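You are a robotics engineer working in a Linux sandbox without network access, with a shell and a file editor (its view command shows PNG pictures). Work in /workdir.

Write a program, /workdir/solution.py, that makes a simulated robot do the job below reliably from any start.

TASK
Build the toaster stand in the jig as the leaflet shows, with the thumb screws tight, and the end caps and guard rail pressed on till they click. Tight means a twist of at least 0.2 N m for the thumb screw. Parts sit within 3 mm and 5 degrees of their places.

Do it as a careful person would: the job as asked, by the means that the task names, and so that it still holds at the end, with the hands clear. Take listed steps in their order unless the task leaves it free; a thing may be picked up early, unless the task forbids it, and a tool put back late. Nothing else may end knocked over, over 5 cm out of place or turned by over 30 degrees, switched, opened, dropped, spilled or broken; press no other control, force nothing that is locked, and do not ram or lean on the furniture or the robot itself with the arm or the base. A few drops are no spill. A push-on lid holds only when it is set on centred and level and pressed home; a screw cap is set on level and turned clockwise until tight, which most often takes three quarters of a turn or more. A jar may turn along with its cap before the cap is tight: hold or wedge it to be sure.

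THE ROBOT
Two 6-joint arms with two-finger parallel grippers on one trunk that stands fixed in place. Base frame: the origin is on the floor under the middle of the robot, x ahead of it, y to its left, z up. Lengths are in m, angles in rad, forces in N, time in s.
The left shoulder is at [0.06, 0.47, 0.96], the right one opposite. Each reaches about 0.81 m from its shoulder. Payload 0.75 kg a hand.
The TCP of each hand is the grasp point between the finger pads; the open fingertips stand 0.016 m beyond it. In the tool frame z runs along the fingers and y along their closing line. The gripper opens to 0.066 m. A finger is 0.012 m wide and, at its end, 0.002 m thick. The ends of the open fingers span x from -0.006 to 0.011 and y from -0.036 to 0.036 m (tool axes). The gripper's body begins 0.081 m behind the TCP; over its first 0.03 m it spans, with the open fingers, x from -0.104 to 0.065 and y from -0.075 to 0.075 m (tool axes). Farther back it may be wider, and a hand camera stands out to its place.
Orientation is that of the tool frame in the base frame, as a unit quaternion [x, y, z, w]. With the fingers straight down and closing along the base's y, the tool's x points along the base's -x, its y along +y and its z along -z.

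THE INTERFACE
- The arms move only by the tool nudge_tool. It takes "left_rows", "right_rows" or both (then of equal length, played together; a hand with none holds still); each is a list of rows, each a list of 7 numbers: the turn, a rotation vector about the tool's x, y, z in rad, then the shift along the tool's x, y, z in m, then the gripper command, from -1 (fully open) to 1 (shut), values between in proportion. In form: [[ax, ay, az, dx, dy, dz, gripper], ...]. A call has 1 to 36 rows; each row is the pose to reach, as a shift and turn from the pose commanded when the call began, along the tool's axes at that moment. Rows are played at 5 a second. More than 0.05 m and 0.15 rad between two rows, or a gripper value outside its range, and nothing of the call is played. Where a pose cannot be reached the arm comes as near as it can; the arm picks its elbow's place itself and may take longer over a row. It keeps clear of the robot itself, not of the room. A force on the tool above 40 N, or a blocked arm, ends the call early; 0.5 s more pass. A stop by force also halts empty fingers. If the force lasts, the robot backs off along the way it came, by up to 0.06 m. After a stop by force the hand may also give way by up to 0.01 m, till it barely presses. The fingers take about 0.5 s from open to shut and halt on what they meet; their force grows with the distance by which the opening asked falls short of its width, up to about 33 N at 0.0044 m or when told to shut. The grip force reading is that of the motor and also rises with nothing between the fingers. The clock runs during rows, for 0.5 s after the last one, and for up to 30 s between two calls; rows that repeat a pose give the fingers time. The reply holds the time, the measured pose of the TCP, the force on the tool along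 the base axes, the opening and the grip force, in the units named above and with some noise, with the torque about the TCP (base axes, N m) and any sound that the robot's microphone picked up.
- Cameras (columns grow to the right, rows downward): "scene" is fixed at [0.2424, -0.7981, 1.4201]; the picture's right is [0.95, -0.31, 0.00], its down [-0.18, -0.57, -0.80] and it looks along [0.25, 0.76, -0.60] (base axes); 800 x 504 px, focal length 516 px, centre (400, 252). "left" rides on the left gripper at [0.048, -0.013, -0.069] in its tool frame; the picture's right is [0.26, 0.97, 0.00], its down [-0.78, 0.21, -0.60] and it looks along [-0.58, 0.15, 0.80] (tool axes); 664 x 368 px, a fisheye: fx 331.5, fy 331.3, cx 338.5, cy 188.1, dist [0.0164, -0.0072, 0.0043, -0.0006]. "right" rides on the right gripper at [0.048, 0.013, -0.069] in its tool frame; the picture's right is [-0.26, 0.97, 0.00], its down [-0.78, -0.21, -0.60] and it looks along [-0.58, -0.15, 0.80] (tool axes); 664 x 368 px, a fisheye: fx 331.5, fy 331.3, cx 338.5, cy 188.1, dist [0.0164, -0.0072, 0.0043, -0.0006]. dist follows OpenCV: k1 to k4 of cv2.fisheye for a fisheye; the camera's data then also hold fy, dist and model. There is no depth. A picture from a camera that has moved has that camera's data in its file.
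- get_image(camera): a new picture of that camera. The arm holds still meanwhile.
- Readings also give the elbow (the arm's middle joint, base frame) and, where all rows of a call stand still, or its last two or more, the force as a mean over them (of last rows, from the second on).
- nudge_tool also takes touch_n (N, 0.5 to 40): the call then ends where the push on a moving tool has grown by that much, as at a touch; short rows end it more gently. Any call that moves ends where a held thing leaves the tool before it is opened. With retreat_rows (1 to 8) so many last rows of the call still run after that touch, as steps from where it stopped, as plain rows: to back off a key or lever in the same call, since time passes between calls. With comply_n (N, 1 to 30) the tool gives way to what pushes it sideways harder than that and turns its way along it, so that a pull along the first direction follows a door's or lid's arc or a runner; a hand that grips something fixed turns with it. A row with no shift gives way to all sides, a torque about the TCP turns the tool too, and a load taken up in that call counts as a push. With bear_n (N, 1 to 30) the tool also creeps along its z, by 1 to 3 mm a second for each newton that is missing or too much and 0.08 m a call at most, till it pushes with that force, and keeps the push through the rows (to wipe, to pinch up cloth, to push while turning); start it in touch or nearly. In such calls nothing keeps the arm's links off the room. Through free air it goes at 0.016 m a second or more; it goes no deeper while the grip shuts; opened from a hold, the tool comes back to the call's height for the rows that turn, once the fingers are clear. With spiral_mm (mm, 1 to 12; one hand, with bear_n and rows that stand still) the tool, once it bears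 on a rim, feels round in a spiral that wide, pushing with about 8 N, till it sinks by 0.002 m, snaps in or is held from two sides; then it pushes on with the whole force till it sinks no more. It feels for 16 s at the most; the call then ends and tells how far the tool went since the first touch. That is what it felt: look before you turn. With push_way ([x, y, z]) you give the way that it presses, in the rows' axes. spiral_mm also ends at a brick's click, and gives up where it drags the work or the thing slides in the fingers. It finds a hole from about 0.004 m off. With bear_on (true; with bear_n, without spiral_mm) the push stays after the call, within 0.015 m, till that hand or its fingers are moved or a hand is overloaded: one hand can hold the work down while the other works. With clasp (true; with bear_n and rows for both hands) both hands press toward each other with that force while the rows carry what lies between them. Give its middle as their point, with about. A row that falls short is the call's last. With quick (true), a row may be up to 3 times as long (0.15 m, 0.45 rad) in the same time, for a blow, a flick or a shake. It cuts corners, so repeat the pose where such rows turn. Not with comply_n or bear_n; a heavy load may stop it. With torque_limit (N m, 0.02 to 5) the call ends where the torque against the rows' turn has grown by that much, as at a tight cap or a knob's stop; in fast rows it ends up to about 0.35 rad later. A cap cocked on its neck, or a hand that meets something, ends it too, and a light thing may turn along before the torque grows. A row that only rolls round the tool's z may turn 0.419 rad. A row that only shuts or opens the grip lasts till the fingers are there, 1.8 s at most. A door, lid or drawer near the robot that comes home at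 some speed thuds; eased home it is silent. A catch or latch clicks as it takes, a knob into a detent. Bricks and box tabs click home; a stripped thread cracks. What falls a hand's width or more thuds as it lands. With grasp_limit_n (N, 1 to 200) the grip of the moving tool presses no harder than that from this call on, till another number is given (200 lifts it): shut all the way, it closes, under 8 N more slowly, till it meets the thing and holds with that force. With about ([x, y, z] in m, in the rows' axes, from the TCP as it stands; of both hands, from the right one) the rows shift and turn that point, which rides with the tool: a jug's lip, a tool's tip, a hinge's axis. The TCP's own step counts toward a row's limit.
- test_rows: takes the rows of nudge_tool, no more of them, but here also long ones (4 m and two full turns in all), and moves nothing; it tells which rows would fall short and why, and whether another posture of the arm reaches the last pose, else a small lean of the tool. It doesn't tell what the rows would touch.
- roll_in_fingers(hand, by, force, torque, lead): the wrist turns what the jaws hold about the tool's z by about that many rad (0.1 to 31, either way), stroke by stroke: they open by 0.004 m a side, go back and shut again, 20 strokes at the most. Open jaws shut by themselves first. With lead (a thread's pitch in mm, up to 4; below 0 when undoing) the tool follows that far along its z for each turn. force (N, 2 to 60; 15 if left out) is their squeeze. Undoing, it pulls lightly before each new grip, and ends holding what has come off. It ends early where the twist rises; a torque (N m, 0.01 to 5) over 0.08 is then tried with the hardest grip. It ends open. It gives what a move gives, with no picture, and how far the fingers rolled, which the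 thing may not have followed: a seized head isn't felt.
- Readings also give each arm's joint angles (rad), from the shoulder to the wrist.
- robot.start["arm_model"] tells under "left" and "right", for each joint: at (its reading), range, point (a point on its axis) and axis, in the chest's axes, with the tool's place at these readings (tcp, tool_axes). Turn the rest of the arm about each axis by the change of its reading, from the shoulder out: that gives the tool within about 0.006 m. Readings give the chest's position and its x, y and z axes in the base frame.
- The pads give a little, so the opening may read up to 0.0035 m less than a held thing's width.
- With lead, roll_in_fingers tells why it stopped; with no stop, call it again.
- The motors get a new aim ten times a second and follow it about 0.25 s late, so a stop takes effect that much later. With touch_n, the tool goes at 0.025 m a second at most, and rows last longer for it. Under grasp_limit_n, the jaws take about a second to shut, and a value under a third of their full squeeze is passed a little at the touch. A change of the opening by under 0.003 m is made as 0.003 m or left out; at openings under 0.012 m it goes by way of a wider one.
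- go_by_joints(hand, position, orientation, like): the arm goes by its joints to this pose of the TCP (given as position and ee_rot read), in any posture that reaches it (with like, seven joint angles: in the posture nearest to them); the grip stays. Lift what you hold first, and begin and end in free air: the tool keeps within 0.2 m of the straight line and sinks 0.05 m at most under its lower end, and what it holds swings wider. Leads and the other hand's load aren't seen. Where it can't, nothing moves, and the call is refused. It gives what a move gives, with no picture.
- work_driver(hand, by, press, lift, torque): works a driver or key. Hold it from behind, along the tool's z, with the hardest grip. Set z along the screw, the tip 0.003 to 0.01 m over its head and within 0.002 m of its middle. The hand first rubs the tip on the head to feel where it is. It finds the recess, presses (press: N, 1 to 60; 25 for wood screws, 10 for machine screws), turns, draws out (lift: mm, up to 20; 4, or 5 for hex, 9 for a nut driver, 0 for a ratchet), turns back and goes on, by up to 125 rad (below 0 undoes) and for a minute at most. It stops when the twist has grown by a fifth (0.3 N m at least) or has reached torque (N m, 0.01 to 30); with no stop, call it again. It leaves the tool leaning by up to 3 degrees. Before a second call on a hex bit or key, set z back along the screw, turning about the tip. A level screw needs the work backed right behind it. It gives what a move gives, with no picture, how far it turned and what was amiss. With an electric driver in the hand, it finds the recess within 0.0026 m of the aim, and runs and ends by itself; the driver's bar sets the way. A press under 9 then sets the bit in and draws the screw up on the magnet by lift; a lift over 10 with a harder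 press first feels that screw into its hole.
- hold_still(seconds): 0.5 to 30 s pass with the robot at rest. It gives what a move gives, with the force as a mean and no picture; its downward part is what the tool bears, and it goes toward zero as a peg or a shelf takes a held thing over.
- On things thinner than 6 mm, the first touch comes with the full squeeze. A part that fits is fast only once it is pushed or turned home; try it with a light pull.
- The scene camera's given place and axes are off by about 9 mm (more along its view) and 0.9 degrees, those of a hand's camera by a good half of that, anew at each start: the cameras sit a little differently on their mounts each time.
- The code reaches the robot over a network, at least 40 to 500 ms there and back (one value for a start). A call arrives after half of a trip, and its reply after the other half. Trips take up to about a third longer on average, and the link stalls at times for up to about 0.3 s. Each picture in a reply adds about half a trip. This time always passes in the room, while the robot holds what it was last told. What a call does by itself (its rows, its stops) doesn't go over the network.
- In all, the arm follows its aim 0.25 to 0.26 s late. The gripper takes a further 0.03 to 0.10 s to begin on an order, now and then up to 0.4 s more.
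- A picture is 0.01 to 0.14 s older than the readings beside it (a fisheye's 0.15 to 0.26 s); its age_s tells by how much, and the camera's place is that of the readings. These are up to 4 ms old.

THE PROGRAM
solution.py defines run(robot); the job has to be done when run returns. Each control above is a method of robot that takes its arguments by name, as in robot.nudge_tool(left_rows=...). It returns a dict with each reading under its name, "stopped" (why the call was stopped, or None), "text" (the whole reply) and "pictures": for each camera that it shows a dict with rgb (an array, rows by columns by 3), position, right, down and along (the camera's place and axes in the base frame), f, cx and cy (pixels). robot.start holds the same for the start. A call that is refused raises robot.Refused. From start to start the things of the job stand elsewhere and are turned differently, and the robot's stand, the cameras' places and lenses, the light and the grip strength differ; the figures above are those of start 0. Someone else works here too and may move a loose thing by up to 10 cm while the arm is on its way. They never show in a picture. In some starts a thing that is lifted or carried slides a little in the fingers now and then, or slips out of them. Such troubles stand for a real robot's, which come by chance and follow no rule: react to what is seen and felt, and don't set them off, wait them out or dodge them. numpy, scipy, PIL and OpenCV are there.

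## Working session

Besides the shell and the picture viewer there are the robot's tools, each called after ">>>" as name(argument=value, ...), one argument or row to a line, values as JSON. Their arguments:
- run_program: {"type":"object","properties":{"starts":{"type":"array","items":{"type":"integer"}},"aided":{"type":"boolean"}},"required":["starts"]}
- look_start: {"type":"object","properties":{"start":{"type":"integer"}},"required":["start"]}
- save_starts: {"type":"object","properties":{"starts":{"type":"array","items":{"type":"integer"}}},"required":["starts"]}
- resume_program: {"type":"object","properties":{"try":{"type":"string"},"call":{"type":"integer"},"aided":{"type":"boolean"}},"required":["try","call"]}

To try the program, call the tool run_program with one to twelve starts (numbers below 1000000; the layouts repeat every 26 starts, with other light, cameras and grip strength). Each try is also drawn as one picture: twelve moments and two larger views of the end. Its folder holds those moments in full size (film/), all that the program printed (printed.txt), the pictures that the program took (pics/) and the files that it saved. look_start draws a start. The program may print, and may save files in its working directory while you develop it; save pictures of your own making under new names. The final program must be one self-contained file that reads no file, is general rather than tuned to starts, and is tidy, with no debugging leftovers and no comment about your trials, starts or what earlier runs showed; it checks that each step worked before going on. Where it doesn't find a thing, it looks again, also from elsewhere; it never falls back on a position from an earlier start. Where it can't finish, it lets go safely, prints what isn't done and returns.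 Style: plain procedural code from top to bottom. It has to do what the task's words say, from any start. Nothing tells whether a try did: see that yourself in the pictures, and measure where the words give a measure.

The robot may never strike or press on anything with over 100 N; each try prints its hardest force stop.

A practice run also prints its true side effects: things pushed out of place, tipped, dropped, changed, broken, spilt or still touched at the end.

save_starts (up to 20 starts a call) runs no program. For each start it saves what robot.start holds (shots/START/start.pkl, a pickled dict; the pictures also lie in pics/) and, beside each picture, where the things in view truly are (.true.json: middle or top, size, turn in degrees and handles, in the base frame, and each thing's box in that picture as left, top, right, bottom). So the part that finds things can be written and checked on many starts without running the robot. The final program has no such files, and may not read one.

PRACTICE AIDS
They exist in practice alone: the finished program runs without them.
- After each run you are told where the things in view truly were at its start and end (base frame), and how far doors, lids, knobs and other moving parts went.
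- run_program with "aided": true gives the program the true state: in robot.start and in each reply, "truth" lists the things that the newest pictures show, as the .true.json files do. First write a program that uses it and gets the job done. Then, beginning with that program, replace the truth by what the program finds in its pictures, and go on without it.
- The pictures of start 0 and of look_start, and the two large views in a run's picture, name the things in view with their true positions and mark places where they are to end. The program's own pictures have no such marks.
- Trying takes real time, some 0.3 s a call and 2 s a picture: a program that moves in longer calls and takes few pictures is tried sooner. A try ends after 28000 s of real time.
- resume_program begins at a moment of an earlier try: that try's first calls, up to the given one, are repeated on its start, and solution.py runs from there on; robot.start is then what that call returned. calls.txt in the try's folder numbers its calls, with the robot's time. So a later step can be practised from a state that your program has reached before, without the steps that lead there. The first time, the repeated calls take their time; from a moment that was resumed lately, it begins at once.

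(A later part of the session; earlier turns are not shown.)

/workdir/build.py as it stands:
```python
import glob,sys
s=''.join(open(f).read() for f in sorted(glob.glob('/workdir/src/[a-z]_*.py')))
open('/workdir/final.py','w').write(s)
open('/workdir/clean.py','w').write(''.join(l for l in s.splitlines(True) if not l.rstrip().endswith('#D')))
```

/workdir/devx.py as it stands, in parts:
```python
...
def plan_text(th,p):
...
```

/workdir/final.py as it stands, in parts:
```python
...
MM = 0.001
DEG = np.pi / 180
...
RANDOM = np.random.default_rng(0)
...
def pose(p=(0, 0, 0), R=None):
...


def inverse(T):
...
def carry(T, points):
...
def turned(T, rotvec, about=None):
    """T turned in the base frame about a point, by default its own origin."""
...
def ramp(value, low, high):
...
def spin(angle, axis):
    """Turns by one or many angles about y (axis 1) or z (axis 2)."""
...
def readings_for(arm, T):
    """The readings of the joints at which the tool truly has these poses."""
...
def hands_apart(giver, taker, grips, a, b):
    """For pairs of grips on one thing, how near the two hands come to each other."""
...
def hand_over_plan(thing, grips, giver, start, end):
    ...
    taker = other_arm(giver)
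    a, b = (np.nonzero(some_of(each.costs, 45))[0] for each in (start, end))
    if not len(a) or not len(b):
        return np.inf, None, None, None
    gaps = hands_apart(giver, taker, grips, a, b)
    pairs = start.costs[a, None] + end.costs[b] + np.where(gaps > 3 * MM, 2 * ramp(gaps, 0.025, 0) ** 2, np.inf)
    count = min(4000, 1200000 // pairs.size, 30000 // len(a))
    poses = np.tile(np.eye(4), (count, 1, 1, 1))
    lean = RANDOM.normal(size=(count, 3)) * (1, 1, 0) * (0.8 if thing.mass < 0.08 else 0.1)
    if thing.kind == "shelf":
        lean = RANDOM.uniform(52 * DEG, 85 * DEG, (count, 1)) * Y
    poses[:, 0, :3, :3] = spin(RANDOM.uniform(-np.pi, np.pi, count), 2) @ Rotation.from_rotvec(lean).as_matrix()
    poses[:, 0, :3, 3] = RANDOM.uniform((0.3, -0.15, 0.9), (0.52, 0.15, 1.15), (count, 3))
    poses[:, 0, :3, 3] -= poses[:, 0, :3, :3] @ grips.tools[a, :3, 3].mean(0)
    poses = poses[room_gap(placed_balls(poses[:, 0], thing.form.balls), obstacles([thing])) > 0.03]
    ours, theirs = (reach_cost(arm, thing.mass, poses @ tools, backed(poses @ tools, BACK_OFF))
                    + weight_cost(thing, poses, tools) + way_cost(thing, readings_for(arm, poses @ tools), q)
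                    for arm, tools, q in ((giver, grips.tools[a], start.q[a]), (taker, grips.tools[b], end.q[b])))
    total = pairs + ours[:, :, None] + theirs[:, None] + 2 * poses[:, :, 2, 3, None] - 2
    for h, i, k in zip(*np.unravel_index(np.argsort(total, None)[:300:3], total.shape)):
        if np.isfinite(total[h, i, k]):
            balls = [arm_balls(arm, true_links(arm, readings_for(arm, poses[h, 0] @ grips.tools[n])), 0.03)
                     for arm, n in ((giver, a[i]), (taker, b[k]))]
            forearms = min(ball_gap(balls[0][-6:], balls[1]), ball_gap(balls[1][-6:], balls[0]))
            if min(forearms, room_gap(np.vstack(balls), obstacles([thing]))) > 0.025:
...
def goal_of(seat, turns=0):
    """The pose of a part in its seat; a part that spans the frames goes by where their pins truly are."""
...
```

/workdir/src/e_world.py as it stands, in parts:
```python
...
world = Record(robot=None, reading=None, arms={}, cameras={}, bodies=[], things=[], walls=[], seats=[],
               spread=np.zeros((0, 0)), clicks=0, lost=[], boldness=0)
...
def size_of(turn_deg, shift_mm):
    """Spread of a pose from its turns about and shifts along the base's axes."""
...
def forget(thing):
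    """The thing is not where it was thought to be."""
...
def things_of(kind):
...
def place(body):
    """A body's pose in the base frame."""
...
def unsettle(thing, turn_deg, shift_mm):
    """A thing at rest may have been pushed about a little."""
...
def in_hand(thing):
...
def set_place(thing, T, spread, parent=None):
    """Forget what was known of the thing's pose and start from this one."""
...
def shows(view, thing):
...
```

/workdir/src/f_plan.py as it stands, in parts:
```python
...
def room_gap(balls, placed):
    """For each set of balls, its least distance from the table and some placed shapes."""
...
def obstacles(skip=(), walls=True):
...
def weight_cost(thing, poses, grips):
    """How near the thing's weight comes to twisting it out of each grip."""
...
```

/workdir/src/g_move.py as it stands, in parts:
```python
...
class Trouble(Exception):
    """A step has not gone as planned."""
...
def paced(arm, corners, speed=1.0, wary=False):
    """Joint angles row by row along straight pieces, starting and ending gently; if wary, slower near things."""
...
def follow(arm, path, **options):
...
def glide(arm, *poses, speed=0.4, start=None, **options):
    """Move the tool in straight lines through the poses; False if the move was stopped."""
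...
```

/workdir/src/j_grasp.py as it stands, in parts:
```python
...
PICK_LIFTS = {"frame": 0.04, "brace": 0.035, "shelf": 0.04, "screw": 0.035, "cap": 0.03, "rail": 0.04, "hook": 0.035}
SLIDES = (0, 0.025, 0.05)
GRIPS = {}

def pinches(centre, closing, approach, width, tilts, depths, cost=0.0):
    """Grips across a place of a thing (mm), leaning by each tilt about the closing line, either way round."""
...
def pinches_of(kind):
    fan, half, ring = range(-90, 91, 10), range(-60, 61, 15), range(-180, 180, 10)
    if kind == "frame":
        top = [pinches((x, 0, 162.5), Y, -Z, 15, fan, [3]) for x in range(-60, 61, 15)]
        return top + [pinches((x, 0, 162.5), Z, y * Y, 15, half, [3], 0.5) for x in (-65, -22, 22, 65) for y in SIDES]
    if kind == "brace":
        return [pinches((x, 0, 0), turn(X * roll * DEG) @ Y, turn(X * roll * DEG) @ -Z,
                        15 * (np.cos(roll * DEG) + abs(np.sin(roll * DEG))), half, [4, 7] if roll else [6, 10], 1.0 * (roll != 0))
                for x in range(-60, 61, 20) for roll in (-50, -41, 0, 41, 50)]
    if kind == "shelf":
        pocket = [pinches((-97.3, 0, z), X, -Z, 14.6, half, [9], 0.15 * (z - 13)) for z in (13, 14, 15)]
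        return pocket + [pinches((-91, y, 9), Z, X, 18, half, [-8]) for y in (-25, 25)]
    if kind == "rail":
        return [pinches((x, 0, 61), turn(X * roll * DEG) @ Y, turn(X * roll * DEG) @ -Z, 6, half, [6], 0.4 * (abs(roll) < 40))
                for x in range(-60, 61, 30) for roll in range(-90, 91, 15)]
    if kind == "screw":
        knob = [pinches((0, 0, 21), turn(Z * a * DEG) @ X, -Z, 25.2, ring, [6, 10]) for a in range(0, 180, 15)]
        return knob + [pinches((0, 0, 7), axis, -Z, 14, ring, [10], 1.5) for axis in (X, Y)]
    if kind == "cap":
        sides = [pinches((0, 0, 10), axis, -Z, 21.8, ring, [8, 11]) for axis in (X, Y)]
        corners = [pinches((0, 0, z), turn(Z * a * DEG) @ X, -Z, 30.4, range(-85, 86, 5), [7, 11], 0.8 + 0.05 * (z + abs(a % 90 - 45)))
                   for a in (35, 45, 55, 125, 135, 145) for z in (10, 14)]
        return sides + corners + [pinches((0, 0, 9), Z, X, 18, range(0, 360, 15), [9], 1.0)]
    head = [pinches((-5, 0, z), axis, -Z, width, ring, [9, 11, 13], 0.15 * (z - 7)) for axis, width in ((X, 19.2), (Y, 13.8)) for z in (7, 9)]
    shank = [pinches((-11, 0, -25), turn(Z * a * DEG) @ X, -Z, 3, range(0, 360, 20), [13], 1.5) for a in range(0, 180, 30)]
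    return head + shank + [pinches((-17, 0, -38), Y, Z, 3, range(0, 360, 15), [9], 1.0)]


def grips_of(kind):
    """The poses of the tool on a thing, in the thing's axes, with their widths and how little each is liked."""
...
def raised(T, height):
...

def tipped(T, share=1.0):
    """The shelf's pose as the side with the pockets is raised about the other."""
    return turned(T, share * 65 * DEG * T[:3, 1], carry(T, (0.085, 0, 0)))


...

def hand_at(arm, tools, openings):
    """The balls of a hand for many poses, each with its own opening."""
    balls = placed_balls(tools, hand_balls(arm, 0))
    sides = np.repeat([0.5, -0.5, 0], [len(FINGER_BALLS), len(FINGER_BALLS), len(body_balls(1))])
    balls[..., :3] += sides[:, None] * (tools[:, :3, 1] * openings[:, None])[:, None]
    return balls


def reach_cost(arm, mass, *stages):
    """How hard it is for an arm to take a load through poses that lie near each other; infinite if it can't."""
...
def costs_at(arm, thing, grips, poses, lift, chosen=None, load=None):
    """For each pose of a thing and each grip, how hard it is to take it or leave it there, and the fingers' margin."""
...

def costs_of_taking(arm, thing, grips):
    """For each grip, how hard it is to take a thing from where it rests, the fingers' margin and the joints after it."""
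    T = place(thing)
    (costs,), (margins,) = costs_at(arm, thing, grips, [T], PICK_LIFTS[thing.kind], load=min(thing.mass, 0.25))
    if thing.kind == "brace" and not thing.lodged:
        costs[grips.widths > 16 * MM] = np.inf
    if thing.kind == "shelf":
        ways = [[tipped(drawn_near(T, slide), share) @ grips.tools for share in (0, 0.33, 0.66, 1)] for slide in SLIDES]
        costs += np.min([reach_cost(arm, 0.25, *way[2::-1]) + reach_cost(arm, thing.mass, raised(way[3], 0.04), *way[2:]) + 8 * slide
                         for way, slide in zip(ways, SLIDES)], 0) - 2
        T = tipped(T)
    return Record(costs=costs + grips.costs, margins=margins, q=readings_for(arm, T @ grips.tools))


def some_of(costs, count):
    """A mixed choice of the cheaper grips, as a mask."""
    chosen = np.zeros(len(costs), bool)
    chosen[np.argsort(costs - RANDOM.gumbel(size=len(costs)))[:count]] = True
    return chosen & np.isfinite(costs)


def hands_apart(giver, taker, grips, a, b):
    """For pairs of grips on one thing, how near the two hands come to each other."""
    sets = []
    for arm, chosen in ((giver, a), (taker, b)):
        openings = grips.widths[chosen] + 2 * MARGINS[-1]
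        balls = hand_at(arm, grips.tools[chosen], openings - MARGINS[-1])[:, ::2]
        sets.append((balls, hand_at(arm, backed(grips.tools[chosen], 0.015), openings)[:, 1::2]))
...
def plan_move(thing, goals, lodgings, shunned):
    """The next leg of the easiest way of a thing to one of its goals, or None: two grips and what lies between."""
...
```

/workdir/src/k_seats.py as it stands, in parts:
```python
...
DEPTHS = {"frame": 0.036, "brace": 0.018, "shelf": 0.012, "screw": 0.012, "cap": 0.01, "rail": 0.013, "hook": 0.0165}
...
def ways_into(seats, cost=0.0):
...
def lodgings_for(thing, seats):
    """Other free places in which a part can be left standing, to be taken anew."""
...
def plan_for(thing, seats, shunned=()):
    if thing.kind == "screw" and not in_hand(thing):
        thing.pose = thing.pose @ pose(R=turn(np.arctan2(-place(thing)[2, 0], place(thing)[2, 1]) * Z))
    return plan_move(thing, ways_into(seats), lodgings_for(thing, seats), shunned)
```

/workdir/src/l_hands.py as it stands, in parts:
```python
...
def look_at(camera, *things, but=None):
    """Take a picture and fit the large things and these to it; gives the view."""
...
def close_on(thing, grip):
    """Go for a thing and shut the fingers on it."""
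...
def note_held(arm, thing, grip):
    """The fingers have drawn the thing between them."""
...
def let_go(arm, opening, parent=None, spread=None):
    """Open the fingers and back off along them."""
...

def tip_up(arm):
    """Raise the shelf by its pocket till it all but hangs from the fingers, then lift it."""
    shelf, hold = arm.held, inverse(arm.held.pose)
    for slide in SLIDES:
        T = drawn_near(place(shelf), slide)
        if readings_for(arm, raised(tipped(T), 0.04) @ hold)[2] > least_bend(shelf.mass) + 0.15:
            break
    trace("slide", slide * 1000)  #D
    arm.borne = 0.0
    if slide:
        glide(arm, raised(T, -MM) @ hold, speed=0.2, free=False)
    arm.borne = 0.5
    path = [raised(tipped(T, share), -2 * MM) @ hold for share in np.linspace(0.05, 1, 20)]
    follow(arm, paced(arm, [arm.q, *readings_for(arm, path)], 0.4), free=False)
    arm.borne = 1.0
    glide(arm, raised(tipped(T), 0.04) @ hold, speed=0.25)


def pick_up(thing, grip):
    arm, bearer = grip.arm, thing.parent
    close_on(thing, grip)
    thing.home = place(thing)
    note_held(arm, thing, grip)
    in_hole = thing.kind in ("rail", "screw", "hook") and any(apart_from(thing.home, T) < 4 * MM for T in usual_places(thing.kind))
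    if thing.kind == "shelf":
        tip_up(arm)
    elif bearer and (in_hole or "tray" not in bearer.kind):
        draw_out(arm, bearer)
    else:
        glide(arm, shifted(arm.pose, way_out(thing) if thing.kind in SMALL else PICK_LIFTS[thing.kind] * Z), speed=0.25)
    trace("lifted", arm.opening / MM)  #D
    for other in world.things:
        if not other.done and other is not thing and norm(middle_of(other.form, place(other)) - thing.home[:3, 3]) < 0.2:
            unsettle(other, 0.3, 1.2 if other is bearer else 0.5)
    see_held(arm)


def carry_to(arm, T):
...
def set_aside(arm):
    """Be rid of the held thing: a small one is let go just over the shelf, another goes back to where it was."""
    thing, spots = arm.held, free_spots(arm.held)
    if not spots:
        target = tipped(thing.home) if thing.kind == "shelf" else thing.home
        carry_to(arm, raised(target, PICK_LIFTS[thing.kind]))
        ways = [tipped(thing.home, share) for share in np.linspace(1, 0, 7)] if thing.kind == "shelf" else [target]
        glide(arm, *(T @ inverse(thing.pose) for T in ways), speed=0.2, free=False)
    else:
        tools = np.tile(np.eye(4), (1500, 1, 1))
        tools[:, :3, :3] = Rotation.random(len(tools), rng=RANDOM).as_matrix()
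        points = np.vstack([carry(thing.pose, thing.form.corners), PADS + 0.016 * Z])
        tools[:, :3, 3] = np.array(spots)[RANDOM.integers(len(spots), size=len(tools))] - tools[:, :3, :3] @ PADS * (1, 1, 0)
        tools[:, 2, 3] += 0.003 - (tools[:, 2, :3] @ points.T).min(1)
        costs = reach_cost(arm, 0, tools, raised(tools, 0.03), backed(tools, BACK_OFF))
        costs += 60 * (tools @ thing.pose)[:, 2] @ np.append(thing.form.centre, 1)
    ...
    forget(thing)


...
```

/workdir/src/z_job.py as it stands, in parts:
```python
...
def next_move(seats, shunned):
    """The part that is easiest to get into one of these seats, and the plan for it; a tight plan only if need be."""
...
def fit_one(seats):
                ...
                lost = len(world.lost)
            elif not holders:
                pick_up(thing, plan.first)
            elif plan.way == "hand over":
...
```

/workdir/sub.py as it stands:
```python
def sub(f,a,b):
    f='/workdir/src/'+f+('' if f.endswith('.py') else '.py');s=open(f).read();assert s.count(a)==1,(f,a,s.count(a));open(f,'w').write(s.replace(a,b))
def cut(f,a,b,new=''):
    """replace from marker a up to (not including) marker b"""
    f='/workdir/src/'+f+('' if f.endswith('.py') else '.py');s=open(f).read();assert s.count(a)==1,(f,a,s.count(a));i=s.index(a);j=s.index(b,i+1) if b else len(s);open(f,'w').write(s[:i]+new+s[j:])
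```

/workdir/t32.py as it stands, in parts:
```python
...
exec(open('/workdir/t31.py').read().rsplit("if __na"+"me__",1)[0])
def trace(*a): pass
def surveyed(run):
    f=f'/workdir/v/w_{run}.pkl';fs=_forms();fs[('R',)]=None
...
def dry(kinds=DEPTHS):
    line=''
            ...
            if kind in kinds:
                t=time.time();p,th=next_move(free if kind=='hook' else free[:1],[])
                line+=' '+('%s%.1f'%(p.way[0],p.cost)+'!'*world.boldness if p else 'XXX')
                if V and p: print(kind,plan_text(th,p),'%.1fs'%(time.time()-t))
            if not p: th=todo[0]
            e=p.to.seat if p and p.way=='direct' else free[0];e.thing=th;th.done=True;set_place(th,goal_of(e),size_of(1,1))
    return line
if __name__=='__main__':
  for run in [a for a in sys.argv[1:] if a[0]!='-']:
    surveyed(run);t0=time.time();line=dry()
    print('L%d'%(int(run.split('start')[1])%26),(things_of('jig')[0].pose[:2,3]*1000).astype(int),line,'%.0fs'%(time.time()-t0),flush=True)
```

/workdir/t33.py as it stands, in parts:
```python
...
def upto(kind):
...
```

```bash
cd /workdir; cp -r src src_bak4; cat > e1.py <<'E'
from sub import *
sub('src/j_grasp.py','SLIDES = (0, 0.025, 0.05)\n','')
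sub('src/j_grasp.py','''        pocket = [pinches((-97.3, 0, z), X, -Z, 14.6, half, [9], 0.15 * (z - 13)) for z in (13, 14, 15)]
        return pocket + [pinches((-91, y, 9), Z, X, 18, half, [-8]) for y in (-25, 25)]''','''        tilts = (*range(-25, 26, 5), -60, -45, -35, 35, 45, 60)
        pocket = [pinches((-97.3, 0, z), X, -Z, 14.6, tilts, [9], 0.15 * (z - 13)) for z in (13, 14, 15)]
        return pocket + [pinches((-91, y, 9), Z, X, 18, half, [-8]) for y in (-39, -32, -25, 25, 32, 39)]''')
cut('src/j_grasp.py','def tipped(','def hand_at(','''def drawn_forth(T):
    """The shelf's pose when it has been drawn toward the robot and away from the frame beside it."""
    return T @ pose((0.018, -0.04 * np.sign(T[0, 1]), 0))


def tipping(T):
    """The shelf's poses as the side with the pockets is raised about the other, and then all of it."""
    starts = [T @ pose((-0.018 * min(1, k / 5), 0, 0)) for k in range(17)]
    poses = [turned(start, 4 * k * DEG * T[:3, 1], carry(start, (0.085, 0, 0))) for k, start in enumerate(starts)]
    return np.array(poses + [raised(poses[-1], 0.04)])


''')
cut('src/j_grasp.py','def costs_of_taking(','def some_of(','''def costs_of_taking(arm, thing, grips):
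    """For each grip, how hard it is to take a thing from where it rests, the fingers' margin and the joints after it."""
    T, lift = place(thing), 0.003 if thing.kind == "shelf" else PICK_LIFTS[thing.kind]
    (costs,), (margins,) = costs_at(arm, thing, grips, [T], lift, load=min(thing.mass, 0.2))
    if thing.kind == "brace" and not thing.lodged:
        costs[grips.widths > 16 * MM] = np.inf
    if thing.kind == "shelf":
        tools, T = tipping(T)[:, None] @ grips.tools, tipping(T)[-1]
        costs += reach_cost(arm, 0.2, tools[:-1], tools[1:]).max(0) + reach_cost(arm, thing.mass, tools[-1]) - 1
        gaps = np.min([room_gap(hand_at(arm, each, grips.widths), obstacles([thing])) for each in tools[2::2]], 0)
        costs += 9 * ramp(gaps, 0.008, 0)
    return Record(costs=costs + grips.costs, margins=margins, q=readings_for(arm, T @ grips.tools))


def drawing_plan(shelf):
    """The easiest grip by which to draw the shelf forth, or None."""
    grips, poses, plans = grips_of("shelf"), [place(shelf), drawn_forth(place(shelf))], []
    for arm in world.arms.values():
        costs, margins = costs_at(arm, shelf, grips, poses, 0.006, load=0.2)
        total = costs.sum(0) + grips.costs
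        k = total.argmin()
        grip = Record(arm=arm, tool=grips.tools[k], width=grips.widths[k], cost=grips.costs[k], margin=margins[:, k].min())
        plans.append(Record(way="draw", cost=total[k], first=grip, last=grip, to=Record(pose=poses[1])))
    return min((plan for plan in plans if np.isfinite(plan.cost)), key=lambda plan: plan.cost, default=None)


''')
sub('src/k_seats.py','''    return plan_move(thing, ways_into(seats), lodgings_for(thing, seats), shunned)''','''    if thing.kind == "shelf" and not thing.lodged and not in_hand(thing):
        return drawing_plan(thing)
    return plan_move(thing, ways_into(seats), lodgings_for(thing, seats), shunned)''')
cut('src/l_hands.py','def tip_up(','def pick_up(','''def draw_forth(shelf, grip):
    """Draw the shelf along its tray to where the fingers can come straight down on its pocket."""
    arm, tray = grip.arm, shelf.parent
    close_on(shelf, grip)
    start = shelf.home = place(shelf)
    note_held(arm, shelf, grip)
    arm.borne, hold = 0.4, inverse(shelf.pose)
    glide(arm, raised(start, 0.004) @ hold, raised(drawn_forth(start), 0.004) @ hold, speed=0.15, free=False)
    arm.borne = 0.0
    glide(arm, drawn_forth(start) @ hold, speed=0.15, free=False)
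    let_go(arm, grip.width + 2 * grip.margin)
    set_place(shelf, drawn_forth(start), size_of((0.2, 0.2, 3), (4, 4, 0.4)))
    if tray:
        unsettle(tray, 0.5, 2)
    if not shows(look_at(arm.name), shelf):
        forget(shelf)
        raise Trouble("it has not come along")
    shelf.lodged = True


def tip_up(arm):
    """Raise the shelf by its pocket till it all but hangs from the fingers, then lift it."""
    tools = tipping(place(arm.held)) @ inverse(arm.held.pose)
    arm.borne = 0.5
    follow(arm, paced(arm, [arm.q, *readings_for(arm, raised(tools[1:-1], -MM))], 0.4), free=False)
    arm.borne = 1.0
    glide(arm, tools[-1], speed=0.25)


''')
sub('src/l_hands.py','''        target = tipped(thing.home) if thing.kind == "shelf" else thing.home
        carry_to(arm, raised(target, PICK_LIFTS[thing.kind]))
        ways = [tipped(thing.home, share) for share in np.linspace(1, 0, 7)] if thing.kind == "shelf" else [target]
        glide(arm, *(T @ inverse(thing.pose) for T in ways), speed=0.2, free=False)''','''        way = tipping(thing.home)[::-1] if thing.kind == "shelf" else [raised(thing.home, PICK_LIFTS[thing.kind]), thing.home]
        carry_to(arm, way[0])
        glide(arm, *(T @ inverse(thing.pose) for T in way[1:]), speed=0.2, free=False)''')
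sub('src/z_job.py','''            elif not holders:
                pick_up''','''            elif plan.way == "draw":
                draw_forth(thing, plan.first)
            elif not holders:
                pick_up''')
sub('t32.py','''                t=time.time();p,th=next_move(free if kind=='hook' else free[:1],[])
''','''                t=time.time();p,th=next_move(free if kind=='hook' else free[:1],[])
                if p and p.way=='draw':
                    line+=' w%.1f'%p.cost+'!'*world.boldness
                    if V: print(kind,plan_text(th,p))
                    set_place(th,p.to.pose,size_of(1,1));th.lodged=True;p,th=next_move(free[:1],[])
''')
sub('t32.py',"line=dry()","line=dry(KINDS)")
sub('t32.py',"def trace(*a): pass","def trace(*a): pass\nKINDS=[a[3:].split(',') for a in sys.argv if a[:3]=='-k='];KINDS=KINDS[0] if KINDS else DEPTHS")
E
python e1.py; python build.py; sed -n 1,200p src/e_world.py | grep -n -A14 "def forget\|def set_place\|def add_thing\|def attach"; python t32.py 033_start79 033_start78 033_start81 032_start62 032_start64 -v -k=shelf
```

```text
25:def add_thing(kind, T, spread):
26-    thing = Record(kind=kind, form=FORMS[kind], pose=T, parent=None, mass=MASSES.get(kind, 0.02), done=False, lodged=False,
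27-                   name=f"{kind} {len(world.bodies)}")
28-    world.things.append(thing)
29-    return enrol(thing, spread)
30-
31-
32:def forget(thing):
33-    """The thing is not where it was thought to be."""
34-    attach(thing, None)
35-    world.things = [other for other in world.things if other is not thing]
36-    world.lost.append(thing)
37-
38-
39-def things_of(kind):
40-    return [thing for thing in world.things if thing.kind == kind]
41-
42-
43-def place(body):
44-    """A body's pose in the base frame."""
45-    if body.kind == "hand":
46-        return body.pose
--
71:def attach(thing, parent):
72-    """From now on the thing moves with this body, or with none."""
73-    T = place(thing)
74-    frame = np.eye(4) if parent is None else place(parent)
75-    change = np.eye(len(world.spread))
76-    change[thing.slot] = both(frame[:3, :3].T) @ (rates_of(thing) if parent is None else rates_between(thing, parent))
77-    world.spread = change @ world.spread @ change.T
78-    thing.pose, thing.parent = inverse(frame) @ T, parent
79-
80-
81-def loosen(thing, spread, about=None):
82-    """The thing may have moved by this much, about its origin or another point."""
83-    M = np.eye(6) if about is None else step_at(about, place(thing)[:3, 3])
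84-    if thing.parent is not None:
85-        M = both(place(thing.parent)[:3, :3].T) @ M
--
105:def set_place(thing, T, spread, parent=None):
106-    """Forget what was known of the thing's pose and start from this one."""
107-    thing.pose, thing.parent = T if parent is None else inverse(place(parent)) @ T, parent
108-    world.spread[thing.slot, :] = world.spread[:, thing.slot] = 0
109-    loosen(thing, spread)
110-
111-
112-def correct(change):
113-    for body in world.bodies:
114-        if body.kind == "hand":
115-            body.errors = body.errors + change[body.slot]
116-            body.pose = true_links(body).tool
117-        else:
118-            body.pose = moved(body.pose, change[body.slot])
119-
frame direct 4.40 r t90 az-90 m9 [ 68   3 162] -> r t90 az90 m9 [ 68   3 162] left side frame 0.6s
frame direct 1.68 r t20 az1 m9 [  2   0 166] -> r t20 az0 m9 [  2   0 166] right side frame 0.0s
brace lodge 4.66 r t15 az-6 m9 [-20   0  10] -> r t15 az90 m9 [-20   0  10] front cross brace 0.4s
brace lodge 4.37 r t15 az-0 m9 [-20   0  10] -> r t15 az90 m9 [-20   0  10] front cross brace 0.7s
brace direct 1.53 r t15 az-176 m9 [20  0 10] -> r t15 az90 m9 [20  0 10] front cross brace 0.1s
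screw direct 0.69 r t47 az103 m9 [ 2  2 27] -> r t50 az75 m9 [ 2  2 27] back right thumb screw 3.3s
screw direct 0.64 l t52 az-133 m9 [-1 -2 27] -> l t50 az-75 m9 [-1 -2 27] back left thumb screw 2.4s
screw direct 2.32 r t16 az58 m9 [ 3 10 23] -> r t60 az90 m9 [ 3 10 23] front right thumb screw 2.4s
screw direct 3.86 l t29 az-24 m5 [-4  7 27] -> l t70 az-90 m9 [-4  7 27] front left thumb screw 9.9s
cap direct 3.24 r t39 az-89 m9 [-9  0 16] -> r t40 az0 m9 [-9  0 16] back right end cap 8.2s
cap put down 5.77 r t30 az-88 m9 [-8  0 18] -> r t60 az-0 m9 [-8  0 18]  5.8s
cap direct 2.54 r t2 az3 m9 [ 0 -3 21] -> r t0 az7 m9 [ 0 -3 21] front right end cap 0.7s
cap direct 3.47 l t20 az-87 m5 [ 0  7 19] -> l t20 az0 m9 [ 0  7 19] front left end cap 2.4s
rail direct 0.70 l t61 az73 m9 [-59  -6  64] -> l t61 az-17 m9 [-59  -6  64] guard rail 0.2s
hook direct 4.43 l t34 az17 m5 [-5 12 15] -> l t50 az-90 m9 [-5 12 15] hook 4 4.2s
hook hand over 8.13 r t45 az117 m9 [-5 11 17] -> l t80 az-26 m9 [-26   0 -35]  2.7s
hook hand over 9.32 l t16 az-93 m9 [-11  12 -30] -> r t87 az7 m9 [-14   0   9]  6.7s
hook hand over 9.92 r t16 az79 m5 [-11  12 -30] -> l t110 az-28 m9 [-14   0   9]  4.2s
hook hand over 10.19 l t47 az-134 m5 [ -6   8 -34] -> r t103 az27 m9 [-14   0   8]  2.0s
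L1 [552 -38]  fr: d4.4 d1.7 br: l4.7 l4.4 d1.5 sh: XXX sc: d0.7 d0.6 d2.3 d3.9!! ca: d3.2 p5.8 d2.5 d3.5 ra: d0.7 ho: d4.4 h8.1 h9.3! h9.9! h10.2! 57s
frame hand over 4.50 r t10 az-1 m9 [-13   0 166] -> l t89 az-112 m9 [ 21  -4 162]  0.4s
frame direct 2.07 r t30 az1 m9 [ 16   0 167] -> r t30 az-0 m9 [ 16   0 167] right side frame 0.0s
brace hand over 6.09 r t12 az-9 m9 [-45   0   9] -> l t44 az-93 m9 [19  6  5]  0.4s
brace hand over 5.62 r t45 az0 m9 [-69   0   5] -> l t45 az-68 m9 [19  5  6]  0.3s
screw direct 0.89 r t39 az120 m9 [ 1  1 28] -> r t40 az60 m9 [ 1  1 28] back right thumb screw 3.1s
screw direct 1.22 l t49 az-123 m9 [-2  9 25] -> l t50 az-60 m9 [-2  9 25] back left thumb screw 2.5s
screw direct 0.61 r t20 az83 m9 [ 5  0 26] -> r t20 az60 m9 [ 5  0 26] front right thumb screw 2.4s
cap direct 3.79 r t50 az89 m9 [-6  0 19] -> r t50 az-0 m9 [-6  0 19] back right end cap 6.7s
cap direct 5.74 l t60 az-10 m9 [ 6 -6 22] -> l t60 az-45 m9 [ 6 -6 22] back left end cap 5.7s
cap direct 2.30 r t1 az31 m9 [-3  0 21] -> r t0 az102 m9 [-3  0 21] front right end cap 0.6s
cap direct 5.00 r t56 az-44 m9 [-3  3 20] -> r t55 az45 m9 [-3  3 20] front left end cap 2.5s
rail direct 1.76 l t69 az41 m9 [-66  -2  62] -> l t69 az-49 m9 [-66  -2  62] guard rail 0.1s
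hook direct 2.79 r t22 az-3 m9 [-12   0  20] -> r t20 az0 m9 [-12   0  20] hook 2 2.8s
hook direct 3.07 r t33 az-0 m9 [-14   0  19] -> r t30 az-0 m9 [-14   0  19] hook 3 3.3s
hook hand over 8.74 r t44 az-41 m5 [-5  6 19] -> l t30 az4 m9 [-26   0 -41]  2.1s
hook hand over 8.14 l t23 az-99 m9 [ -5 -10  16] -> r t77 az10 m9 [-26   0 -35]  1.2s
hook hand over 9.72 r t18 az82 m5 [-11  12 -30] -> l t65 az-99 m9 [-14   0   9]  1.8s
L0 [601 -43]  fr: h4.5 d2.1 br: XXX h6.1 h5.6 sh: XXX sc: d0.9 d1.2 d0.6 XXX ca: d3.8 d5.7 d2.3 d5.0 ra: d1.8 ho: d2.8 d3.1 h8.7 h8.1 h9.7! 47s
frame direct 2.77 r t90 az-105 m9 [ 20   4 162] -> r t90 az78 m9 [ 20   4 162] left side frame 0.2s
frame direct 1.44 r t10 az0 m9 [  2   0 166] -> r t10 az3 m9 [  2   0 166] right side frame 0.0s
brace lodge 3.84 r t2 az-89 m9 [-3  0  6] -> r t0 az-82 m9 [-3  0  6] front cross brace 0.3s
brace direct 1.15 r t4 az-89 m9 [-37   0   6] -> r t0 az-82 m9 [-37   0   6] middle cross brace 0.1s
brace direct 0.74 r t2 az88 m9 [17  0  6] -> r t0 az-82 m9 [17  0  6] front cross brace 0.1s
screw direct 0.71 r t30 az149 m9 [ 5  3 25] -> r t30 az63 m9 [ 5  3 25] back right thumb screw 1.0s
screw direct 1.07 r t51 az80 m9 [ 1 -2 27] -> r t50 az63 m9 [ 1 -2 27] back left thumb screw 0.7s
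screw direct 0.63 r t19 az-149 m9 [ 4  2 26] -> r t20 az-72 m9 [ 4  2 26] front right thumb screw 0.6s
screw direct 1.83 r t12 az145 m9 [ 0 10 23] -> r t60 az3 m5 [ 0 10 23] front left thumb screw 0.2s
cap direct 2.14 r t29 az-101 m9 [-9  0 16] -> r t40 az3 m9 [-9  0 16] back right end cap 5.2s
cap direct 6.76 r t54 az125 m9 [-6 -4 23] -> r t55 az38 m9 [-6 -4 23] back left end cap 5.6s
cap direct 3.13 r t10 az-79 m9 [ 0 -1 21] -> r t10 az3 m9 [ 0 -1 21] front right end cap 3.6s
cap direct 3.73 r t41 az88 m5 [ 0 -9 16] -> r t40 az3 m9 [ 0 -9 16] front left end cap 1.8s
rail hand over 1.96 l t52 az52 m9 [-6 -3 64] -> r t46 az93 m9 [66 -2 62]  0.3s
hook direct 2.46 r t2 az-9 m9 [-8  0 22] -> r t0 az-82 m9 [-8  0 22] hook 2 3.6s
hook direct 5.15 r t35 az-49 m9 [-5  8 20] -> r t50 az-87 m9 [-5  8 20] hook 1 3.2s
hook lodge 7.42 r t34 az44 m9 [-5  8 20] -> r t50 az-90 m9 [-5  8 20] place in the tray 2.3s
hook lodge 8.10 r t43 az86 m5 [-5  8 20] -> r t50 az-90 m9 [-5  8 20] place in the tray 1.5s
L3 [ 568 -188]  fr: d2.8 d1.4 br: l3.8 d1.1 d0.7 sh: XXX sc: d0.7 d1.1 d0.6 d1.8 ca: d2.1 d6.8 d3.1 d3.7 ra: h2.0 ho: d2.5 d5.2 l7.4 l8.1 XXX 34s
frame direct 2.56 r t20 az179 m9 [ 19   0 164] -> r t20 az0 m9 [ 19   0 164] left side frame 0.1s
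frame direct 1.22 r t0 az135 m9 [  3   0 166] -> r t0 az176 m9 [  3   0 166] right side frame 0.0s
brace direct 2.08 r t30 az-178 m9 [-52   0   7] -> r t30 az90 m9 [-52   0   7] back cross brace 0.2s
brace direct 1.24 r t1 az-90 m9 [-17   0   6] -> r t0 az176 m9 [-17   0   6] middle cross brace 0.1s
brace direct 1.56 r t15 az-176 m9 [-56   0   5] -> r t15 az-90 m9 [-56   0   5] front cross brace 0.1s
screw direct 0.69 r t24 az141 m9 [ 2 -4 26] -> r t20 az60 m9 [ 2 -4 26] back right thumb screw 7.5s
screw lodge 5.12 l t34 az-73 m5 [ 0  8 27] -> l t70 az-90 m9 [ 0  8 27] front left thumb screw 7.7s
screw hand over 7.51 l t24 az-67 m5 [-3 10 18] -> r t21 az107 m9 [-2  0 27]  13.3s
screw direct 3.14 r t30 az-5 m5 [ 2  8 27] -> r t40 az90 m9 [ 2  8 27] front left thumb screw 9.4s
cap direct 2.51 r t40 az89 m9 [ 0 -9 16] -> r t40 az0 m9 [ 0 -9 16] back right end cap 0.8s
cap direct 2.58 r t30 az90 m9 [-8  0 18] -> r t60 az0 m9 [-8  0 18] back left end cap 3.5s
cap direct 2.19 r t1 az-64 m9 [ 0 -3 21] -> r t0 az176 m9 [ 0 -3 21] front right end cap 0.6s
cap direct 2.43 r t9 az-83 m9 [ 0  5 20] -> r t10 az0 m9 [ 0  5 20] front left end cap 0.3s
rail hand over 1.95 l t62 az-107 m9 [34  4 64] -> r t25 az78 m9 [-63  -4  65]  0.3s
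hook direct 2.45 r t2 az-0 m9 [-8  0 22] -> r t0 az176 m9 [-8  0 22] hook 2 3.0s
hook direct 2.44 r t2 az-37 m9 [-8  0 22] -> r t0 az176 m9 [-8  0 22] hook 4 2.6s
hook direct 4.73 r t43 az-20 m9 [-5 11 17] -> r t40 az-90 m9 [-5 11 17] hook 1 2.3s
hook put down 7.54 r t7 az95 m5 [-5 13  4] -> r t7 az-90 m9 [-5 13  4]  1.2s
L10 [ 555 -241]  fr: d2.6 d1.2 br: d2.1 d1.2 d1.6 sh: XXX sc: d0.7 l5.1 h7.5! d3.1!! ca: d2.5 d2.6 d2.2 d2.4 ra: h1.9 ho: d2.4 d2.4 d4.7 p7.5 XXX 56s
frame hand over 5.84 r t0 az-25 m9 [-12   0 166] -> l t84 az-79 m9 [ 64  -4 162]  0.2s
frame direct 1.47 r t30 az-0 m9 [ 16   0 167] -> r t30 az0 m9 [ 16   0 167] right side frame 0.0s
brace lodge 4.79 r t15 az-5 m9 [ 0  0 10] -> r t15 az90 m9 [ 0  0 10] front cross brace 0.2s
brace lodge 4.32 r t15 az-12 m9 [ 0  0 10] -> r t15 az90 m9 [ 0  0 10] front cross brace 0.2s
brace direct 1.85 r t15 az-1 m9 [-19   0   7] -> r t15 az90 m9 [-19   0   7] front cross brace 0.1s
screw direct 1.33 r t39 az100 m9 [ 5  3 24] -> r t40 az45 m5 [ 5  3 24] back right thumb screw 3.3s
screw direct 3.13 r t59 az-30 m9 [ 7  2 29] -> r t60 az30 m9 [ 7  2 29] back left thumb screw 6.9s
screw direct 0.65 r t31 az99 m9 [-4 -4 25] -> r t30 az60 m9 [-4 -4 25] front right thumb screw 2.9s
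screw direct 4.81 r t14 az-27 m5 [ 2  8 27] -> r t70 az0 m5 [ 2  8 27] front left thumb screw 3.4s
cap direct 3.40 r t49 az113 m9 [ 0 -6 19] -> r t50 az0 m9 [ 0 -6 19] back right end cap 6.3s
cap direct 2.42 r t2 az43 m9 [ 0 -3 21] -> r t0 az7 m9 [ 0 -3 21] front right end cap 0.5s
cap direct 3.37 r t42 az1 m9 [-9  0 16] -> r t40 az0 m9 [-9  0 16] front left end cap 1.9s
rail hand over 2.14 l t45 az-91 m9 [-57   4  65] -> r t51 az94 m9 [63 -5 64]  0.3s
hook direct 2.69 r t12 az-6 m9 [-10   0  21] -> r t10 az0 m9 [-10   0  21] hook 2 1.2s
hook lodge 6.62 r t33 az-60 m9 [-5  6 18] -> r t50 az-89 m9 [-5  6 18] place in the tray 2.9s
L12 [ 653 -185]  fr: h5.8 d1.5 br: l4.8 l4.3 d1.8 sh: XXX sc: d1.3 d3.1 d0.6 d4.8 ca: d3.4 XXX d2.4 d3.4 ra: h2.1 ho: d2.7 l6.6! XXX ? ? 54sTraceback (most recent call last):
  File "/workdir/e1.py", line 2, in <module>
    sub('src/j_grasp.py','SLIDES = (0, 0.025, 0.05)\n','')
    ~~~^^^^^^^^^^^^^^^^^^^^^^^^^^^^^^^^^^^^^^^^^^^^^^^^^^^
  File "/workdir/sub.py", line 2, in sub
    f='/workdir/src/'+f+('' if f.endswith('.py') else '.py');s=open(f).read();assert s.count(a)==1,(f,a,s.count(a));open(f,'w').write(s.replace(a,b))
                                                               ~~~~^^^
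FileNotFoundError: [Errno 2] No such file or directory: '/workdir/src/src/j_grasp.py'
```

```bash
cd /workdir; sed -i "s#'src/#'#; s#^sub('t32.py'#sub('../t32.py'#" e1.py; python e1.py && python build.py && for r in 033_start79 033_start78 033_start81 032_start62 032_start64 033_start86; do python t32.py $r -v -k=shelf; done 2>&1 | cut -c1-150
```

```text
shelf draw 2.89 l t45 az0 m9 [-97   4  23] -> l t45 az0 m9 [-97   4  23] 
shelf hand over 13.20 l t20 az-0 m9 [-97   0  24] -> r t36 az78 m9 [-83 -42   9]  0.3s
L1 [552 -38]  fr: br: sh: w2.9 h13.2 sc: ca: ra: ho: 0s
shelf draw 2.94 l t35 az-0 m9 [-97   8  20] -> l t35 az-0 m9 [-97   8  20] 
shelf hand over 10.95 l t25 az-0 m9 [-97   1  24] -> r t39 az73 m9 [-84 -34   9]  0.2s
L0 [601 -43]  fr: br: sh: w2.9 h10.9 sc: ca: ra: ho: 0s
shelf draw 2.48 l t35 az2 m9 [-97   8  20] -> l t35 az2 m9 [-97   8  20] 
shelf hand over 12.02 l t5 az-177 m9 [-97  -4  23] -> r t45 az70 m9 [-86  18   9]  0.2s
L3 [ 568 -188]  fr: br: sh: w2.5 h12.0 sc: ca: ra: ho: 0s
shelf draw 2.58 r t35 az-0 m9 [-97   8  20] -> r t35 az-0 m9 [-97   8  20] 
shelf hand over 10.08 l t10 az-1 m9 [-97  -1  23] -> r t45 az48 m9 [-83  38   9]  0.3s
L10 [ 555 -241]  fr: br: sh: w2.6 h10.1 sc: ca: ra: ho: 0s
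shelf draw 3.22 l t45 az-0 m9 [-97   4  23] -> l t45 az-0 m9 [-97   4  23] 
shelf hand over 11.69 l t25 az-1 m9 [-97   1  24] -> r t36 az38 m9 [-84 -37   9]  0.7s
L12 [ 653 -185]  fr: br: sh: w3.2 h11.7! sc: ca: ra: ho: ? ? 1s
shelf draw 2.63 l t35 az-0 m9 [-97   8  20] -> l t35 az-0 m9 [-97   8  20] 
shelf hand over 14.57 l t0 az-44 m9 [-97  -3  22] -> r t34 az109 m9 [-83  42   9]  0.4s
L8 [ 606 -137]  fr: br: sh: w2.6 h14.6 sc: ca: ra: ho: 0s
```

```bash
cd /workdir; cat > t36.py <<'E'
exec(open('/workdir/t33.py').read().rsplit("if __na"+"me__",1)[0])
np.set_printoptions(precision=2)
surveyed('033_start79');seats=upto('shelf');th=things_of('shelf')[0];g=grips_of('shelf');world.boldness=0;L,R=world.arms['left'],world.arms['right']
set_place(th,drawn_forth(place(th)),size_of(1,1));s=costs_of_taking(L,th,g);(e,),_=costs_at(R,th,g,[goal_of(seats[0])],0.024);e[g.widths<.016]=np.inf
def tx(k):
    T=g.tools[k];c=carry(T,(.003,0,-.008 if g.widths[k]>.016 else .009));return 'y%3.0f t%3.0f c%+d'%(c[1]*1e3,np.degrees(np.arcsin(T[1,2])),np.sign(T[1,0]))
a=np.argsort(s.costs)[:8];b=np.nonzero(np.isfinite(e))[0];G=hands_apart(L,R,g,a,b)
print(' '*22,[tx(k)[4:]+' %.1f'%s.costs[k] for k in a])
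for j,k in enumerate(b):
    if G[:,j].max()>.004: print(tx(k),'%.1f'%e[k],(G[:,j]*1e3).astype(int))
E
python t36.py
```

```text
                       [' t  0 c+1 0.1', ' t  5 c+1 0.1', ' t -5 c+1 0.2', ' t  0 c+1 0.2', ' t-10 c+1 0.3', ' t  5 c+1 0.3', ' t -5 c+1 0.4', ' t  0 c+1 0.4']
y-39 t  0 c-1 1.6 [4 1 7 4 9 2 7 5]
y-39 t  0 c+1 1.5 [ 7  4 10  7 12  4 10  8]
y-39 t 15 c-1 0.9 [12 10 14 12 16 10 14 12]
y-39 t 15 c+1 0.9 [14 11 17 14 19 11 17 15]
y-32 t  0 c-1 1.6 [ 0 -1  2  0  4 -1  2  0]
y-32 t  0 c+1 1.6 [1 0 3 1 5 0 3 1]
y-32 t 15 c-1 0.9 [5 3 7 5 9 3 7 5]
y-32 t 15 c+1 0.9 [ 8  5 10  8 12  5 11  9]
y-25 t 15 c+1 0.9 [2 0 4 2 5 0 4 3]
```

```bash
cd /workdir; cat > e1.py <<'E'
from sub import *
sub('j_grasp','(-39, -32, -25, 25, 32, 39)','(-38, -32, -25, 25, 32, 38)')
sub('j_grasp','''    lean = RANDOM.normal(size=(count, 3)) * (1, 1, 0) * (0.8 if thing.mass < 0.08 else 0.1)
    if thing.kind == "shelf":
        lean = RANDOM.uniform(52 * DEG, 85 * DEG, (count, 1)) * Y
    poses[:, 0, :3, :3] = spin(RANDOM.uniform(-np.pi, np.pi, count), 2) @ Rotation.from_rotvec(lean).as_matrix()
''','''    if thing.kind == "shelf":
        lean = spin(RANDOM.uniform(50, 85, count) * DEG, 1) @ spin(RANDOM.uniform(-22, 22, count) * DEG, 2)
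    else:
        lean = Rotation.from_rotvec(RANDOM.normal(size=(count, 3)) * (1, 1, 0) * (0.8 if thing.mass < 0.08 else 0.1)).as_matrix()
    poses[:, 0, :3, :3] = spin(RANDOM.uniform(-np.pi, np.pi, count), 2) @ lean
''')
sub('j_grasp','''                    + weight_cost(thing, poses, tools) + way''','''                    + 3 * weight_cost(thing, poses, tools) + way''')
E
python e1.py; python build.py
cat > t37.py <<'E'
# why has the back brace no plan
exec(open('/workdir/t33.py').read().rsplit("if __na"+"me__",1)[0])
np.set_printoptions(precision=2)
kind=sys.argv[2];surveyed(sys.argv[1]);seats=upto(kind);g=grips_of(kind);world.boldness=int(sys.argv[3]);ths=things_of(kind)
for th in ths:
    T=place(th);print(th.name,T[:3,3]*1e3,'z',T[:3,2],'x',T[:3,0],[(a.name[0],int(np.isfinite(c).sum()),round(c.min(),1)) for a in world.arms.values() for c in [costs_of_taking(a,th,g).costs]])
for e in seats:
    P=[w.pose for w in ways_into([e])];print(e.name,P[0][:3,3]*1e3,[(a.name[0],int(np.isfinite(c).any(0).sum()),round(c.min(),1)) for a in world.arms.values() for c in [costs_at(a,ths[0],g,P,DEPTHS[kind]+.012)[0]+g.costs]])
E
python t37.py 033_start78 brace 0;python t37.py 033_start82 brace 0; python t37.py 033_start85 brace 0; python t37.py 033_start78 screw 1; python t37.py 033_start86 cap 1; python t37.py 032_start64 cap 1
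```

```text
brace 12 [ 515.99 -360.85  763.14] z [-0.   -0.03  1.  ] x [ 1. -0.  0.] [('l', 0, np.float64(inf)), ('r', 85, np.float64(0.4))]
brace 13 [ 515.63 -317.37  763.18] z [ 0. -0.  1.] x [ 1. -0. -0.] [('l', 0, np.float64(inf)), ('r', 139, np.float64(0.4))]
brace 14 [ 454.62 -265.09  762.65] z [0.05 0.06 1.  ] x [ 1.    0.08 -0.06] [('l', 0, np.float64(inf)), ('r', 70, np.float64(0.4))]
back cross brace [661.95 -43.83 808.53] [('l', 0, np.float64(inf)), ('r', 10, np.float64(2.2))]
middle cross brace [601.95 -43.77 808.53] [('l', 8, np.float64(2.1)), ('r', 112, np.float64(1.1))]
front cross brace [541.95 -43.7  808.54] [('l', 48, np.float64(1.3)), ('r', 128, np.float64(1.1))]
brace 12 [ 533.18 -346.88  764.33] z [-0.    0.01  1.  ] x [1.   0.01 0.  ] [('l', 0, np.float64(inf)), ('r', 130, np.float64(0.4))]
brace 13 [ 532.46 -258.01  764.81] z [-0.    0.01  1.  ] x [1.   0.01 0.  ] [('l', 0, np.float64(inf)), ('r', 26, np.float64(0.8))]
brace 14 [ 526.38 -297.8   764.35] z [-0.    0.02  1.  ] x [ 1.   -0.08  0.  ] [('l', 0, np.float64(inf)), ('r', 117, np.float64(0.4))]
back cross brace [664.85 -39.03 808.52] [('l', 0, np.float64(inf)), ('r', 4, np.float64(3.0))]
middle cross brace [604.85 -39.42 808.52] [('l', 12, np.float64(1.9)), ('r', 96, np.float64(1.1))]
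front cross brace [544.85 -39.82 808.52] [('l', 80, np.float64(1.2)), ('r', 128, np.float64(1.1))]
brace 12 [ 463.59 -465.38  764.94] z [-0.    0.02  1.  ] x [ 1.   -0.01  0.  ] [('l', 0, np.float64(inf)), ('r', 56, np.float64(0.4))]
brace 13 [ 463.58 -509.27  764.5 ] z [-0.    0.01  1.  ] x [ 1.   -0.01  0.  ] [('l', 0, np.float64(inf)), ('r', 62, np.float64(0.4))]
brace 14 [ 542.64 -376.48  747.72] z [ 0.   -0.03  1.  ] x [ 1.    0.02 -0.  ] [('l', 0, np.float64(inf)), ('r', 0, np.float64(inf))]
back cross brace [ 611.05 -193.51  808.56] [('l', 0, np.float64(inf)), ('r', 160, np.float64(0.6))]
middle cross brace [ 551.06 -193.11  808.54] [('l', 0, np.float64(inf)), ('r', 198, np.float64(0.0))]
front cross brace [ 491.06 -192.7   808.52] [('l', 0, np.float64(inf)), ('r', 142, np.float64(0.0))]
screw 20 [358.95  64.43 763.21] z [-0.02 -0.02  1.  ] x [ 1.   -0.04  0.02] [('l', 376, np.float64(0.1)), ('r', 157, np.float64(0.2))]
screw 21 [358.81 -28.05 763.12] z [-0.02  0.01  1.  ] x [1.   0.02 0.02] [('l', 252, np.float64(0.2)), ('r', 332, np.float64(0.1))]
screw 22 [358.81  18.21 763.46] z [-0.02  0.    1.  ] x [ 1.   -0.05  0.02] [('l', 323, np.float64(0.1)), ('r', 274, np.float64(0.2))]
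screw 23 [411.17 141.65 770.72] z [ 0.02  0.35 -0.94] x [-0.12 -0.93 -0.35] [('l', 78, np.float64(0.6)), ('r', 0, np.float64(inf))]
back right thumb screw [ 646.81 -183.88  925.95] [('l', 0, np.float64(inf)), ('r', 504, np.float64(0.3))]
back left thumb screw [647.12  96.12 926.1 ] [('l', 384, np.float64(0.5)), ('r', 0, np.float64(inf))]
front right thumb screw [ 556.81 -183.78  925.96] [('l', 0, np.float64(inf)), ('r', 696, np.float64(0.2))]
front left thumb screw [557.12  96.22 926.12] [('l', 600, np.float64(0.2)), ('r', 0, np.float64(inf))]
cap 16 [ 364.81 -255.72  748.85] z [-0.01 -0.01  1.  ] x [-0.01  1.    0.01] [('l', 0, np.float64(inf)), ('r', 603, np.float64(0.6))]
cap 17 [ 364.53 -213.89  748.65] z [-0.02 -0.01  1.  ] x [1.   0.02 0.02] [('l', 0, np.float64(inf)), ('r', 522, np.float64(0.7))]
cap 18 [ 364.24 -171.63  749.18] z [-0.03 -0.01  1.  ] x [ 0.   -1.   -0.01] [('l', 62, np.float64(2.0)), ('r', 588, np.float64(0.6))]
cap 19 [ 339.45 -324.18  751.33] z [-0.36 -0.93 -0.  ] x [ 0.01 -0.01  1.  ] [('l', 0, np.float64(inf)), ('r', 45, np.float64(0.5))]
back right end cap [ 710.64 -276.67  947.05] [('l', 0, np.float64(inf)), ('r', 700, np.float64(0.6))]
back left end cap [708.17   3.32 947.06] [('l', 4, np.float64(4.3)), ('r', 0, np.float64(inf))]
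front right end cap [ 505.65 -278.47  946.99] [('l', 0, np.float64(inf)), ('r', 1860, np.float64(0.6))]
front left end cap [503.18   1.52 947.  ] [('l', 880, np.float64(0.6)), ('r', 880, np.float64(0.6))]
cap 16 [ 411.12 -260.68  748.57] z [-0.02  0.    1.  ] x [-0.01  1.   -0.  ] [('l', 0, np.float64(inf)), ('r', 627, np.float64(0.6))]
cap 17 [ 411.52 -302.21  748.59] z [-0.03 -0.03  1.  ] x [1.   0.01 0.03] [('l', 0, np.float64(inf)), ('r', 714, np.float64(0.7))]
cap 18 [ 410.9  -218.19  748.25] z [-0.03 -0.02  1.  ] x [ 1.   -0.01  0.03] [('l', 0, np.float64(inf)), ('r', 563, np.float64(0.9))]
cap 19 [ 395.54 -347.46  748.9 ] z [-0.01  0.02  1.  ] x [0.92 0.39 0.  ] [('l', 0, np.float64(inf)), ('r', 991, np.float64(0.5))]
back right end cap [ 756.6  -324.98  947.03] [('l', 0, np.float64(inf)), ('r', 388, np.float64(0.8))]
back left end cap [755.19 -44.98 947.03] [('l', 0, np.float64(inf)), ('r', 0, np.float64(inf))]
front right end cap [ 551.6  -326.01  947.01] [('l', 0, np.float64(inf)), ('r', 1832, np.float64(0.6))]
front left end cap [550.2  -46.01 947.01] [('l', 588, np.float64(1.2)), ('r', 892, np.float64(0.6))]
```

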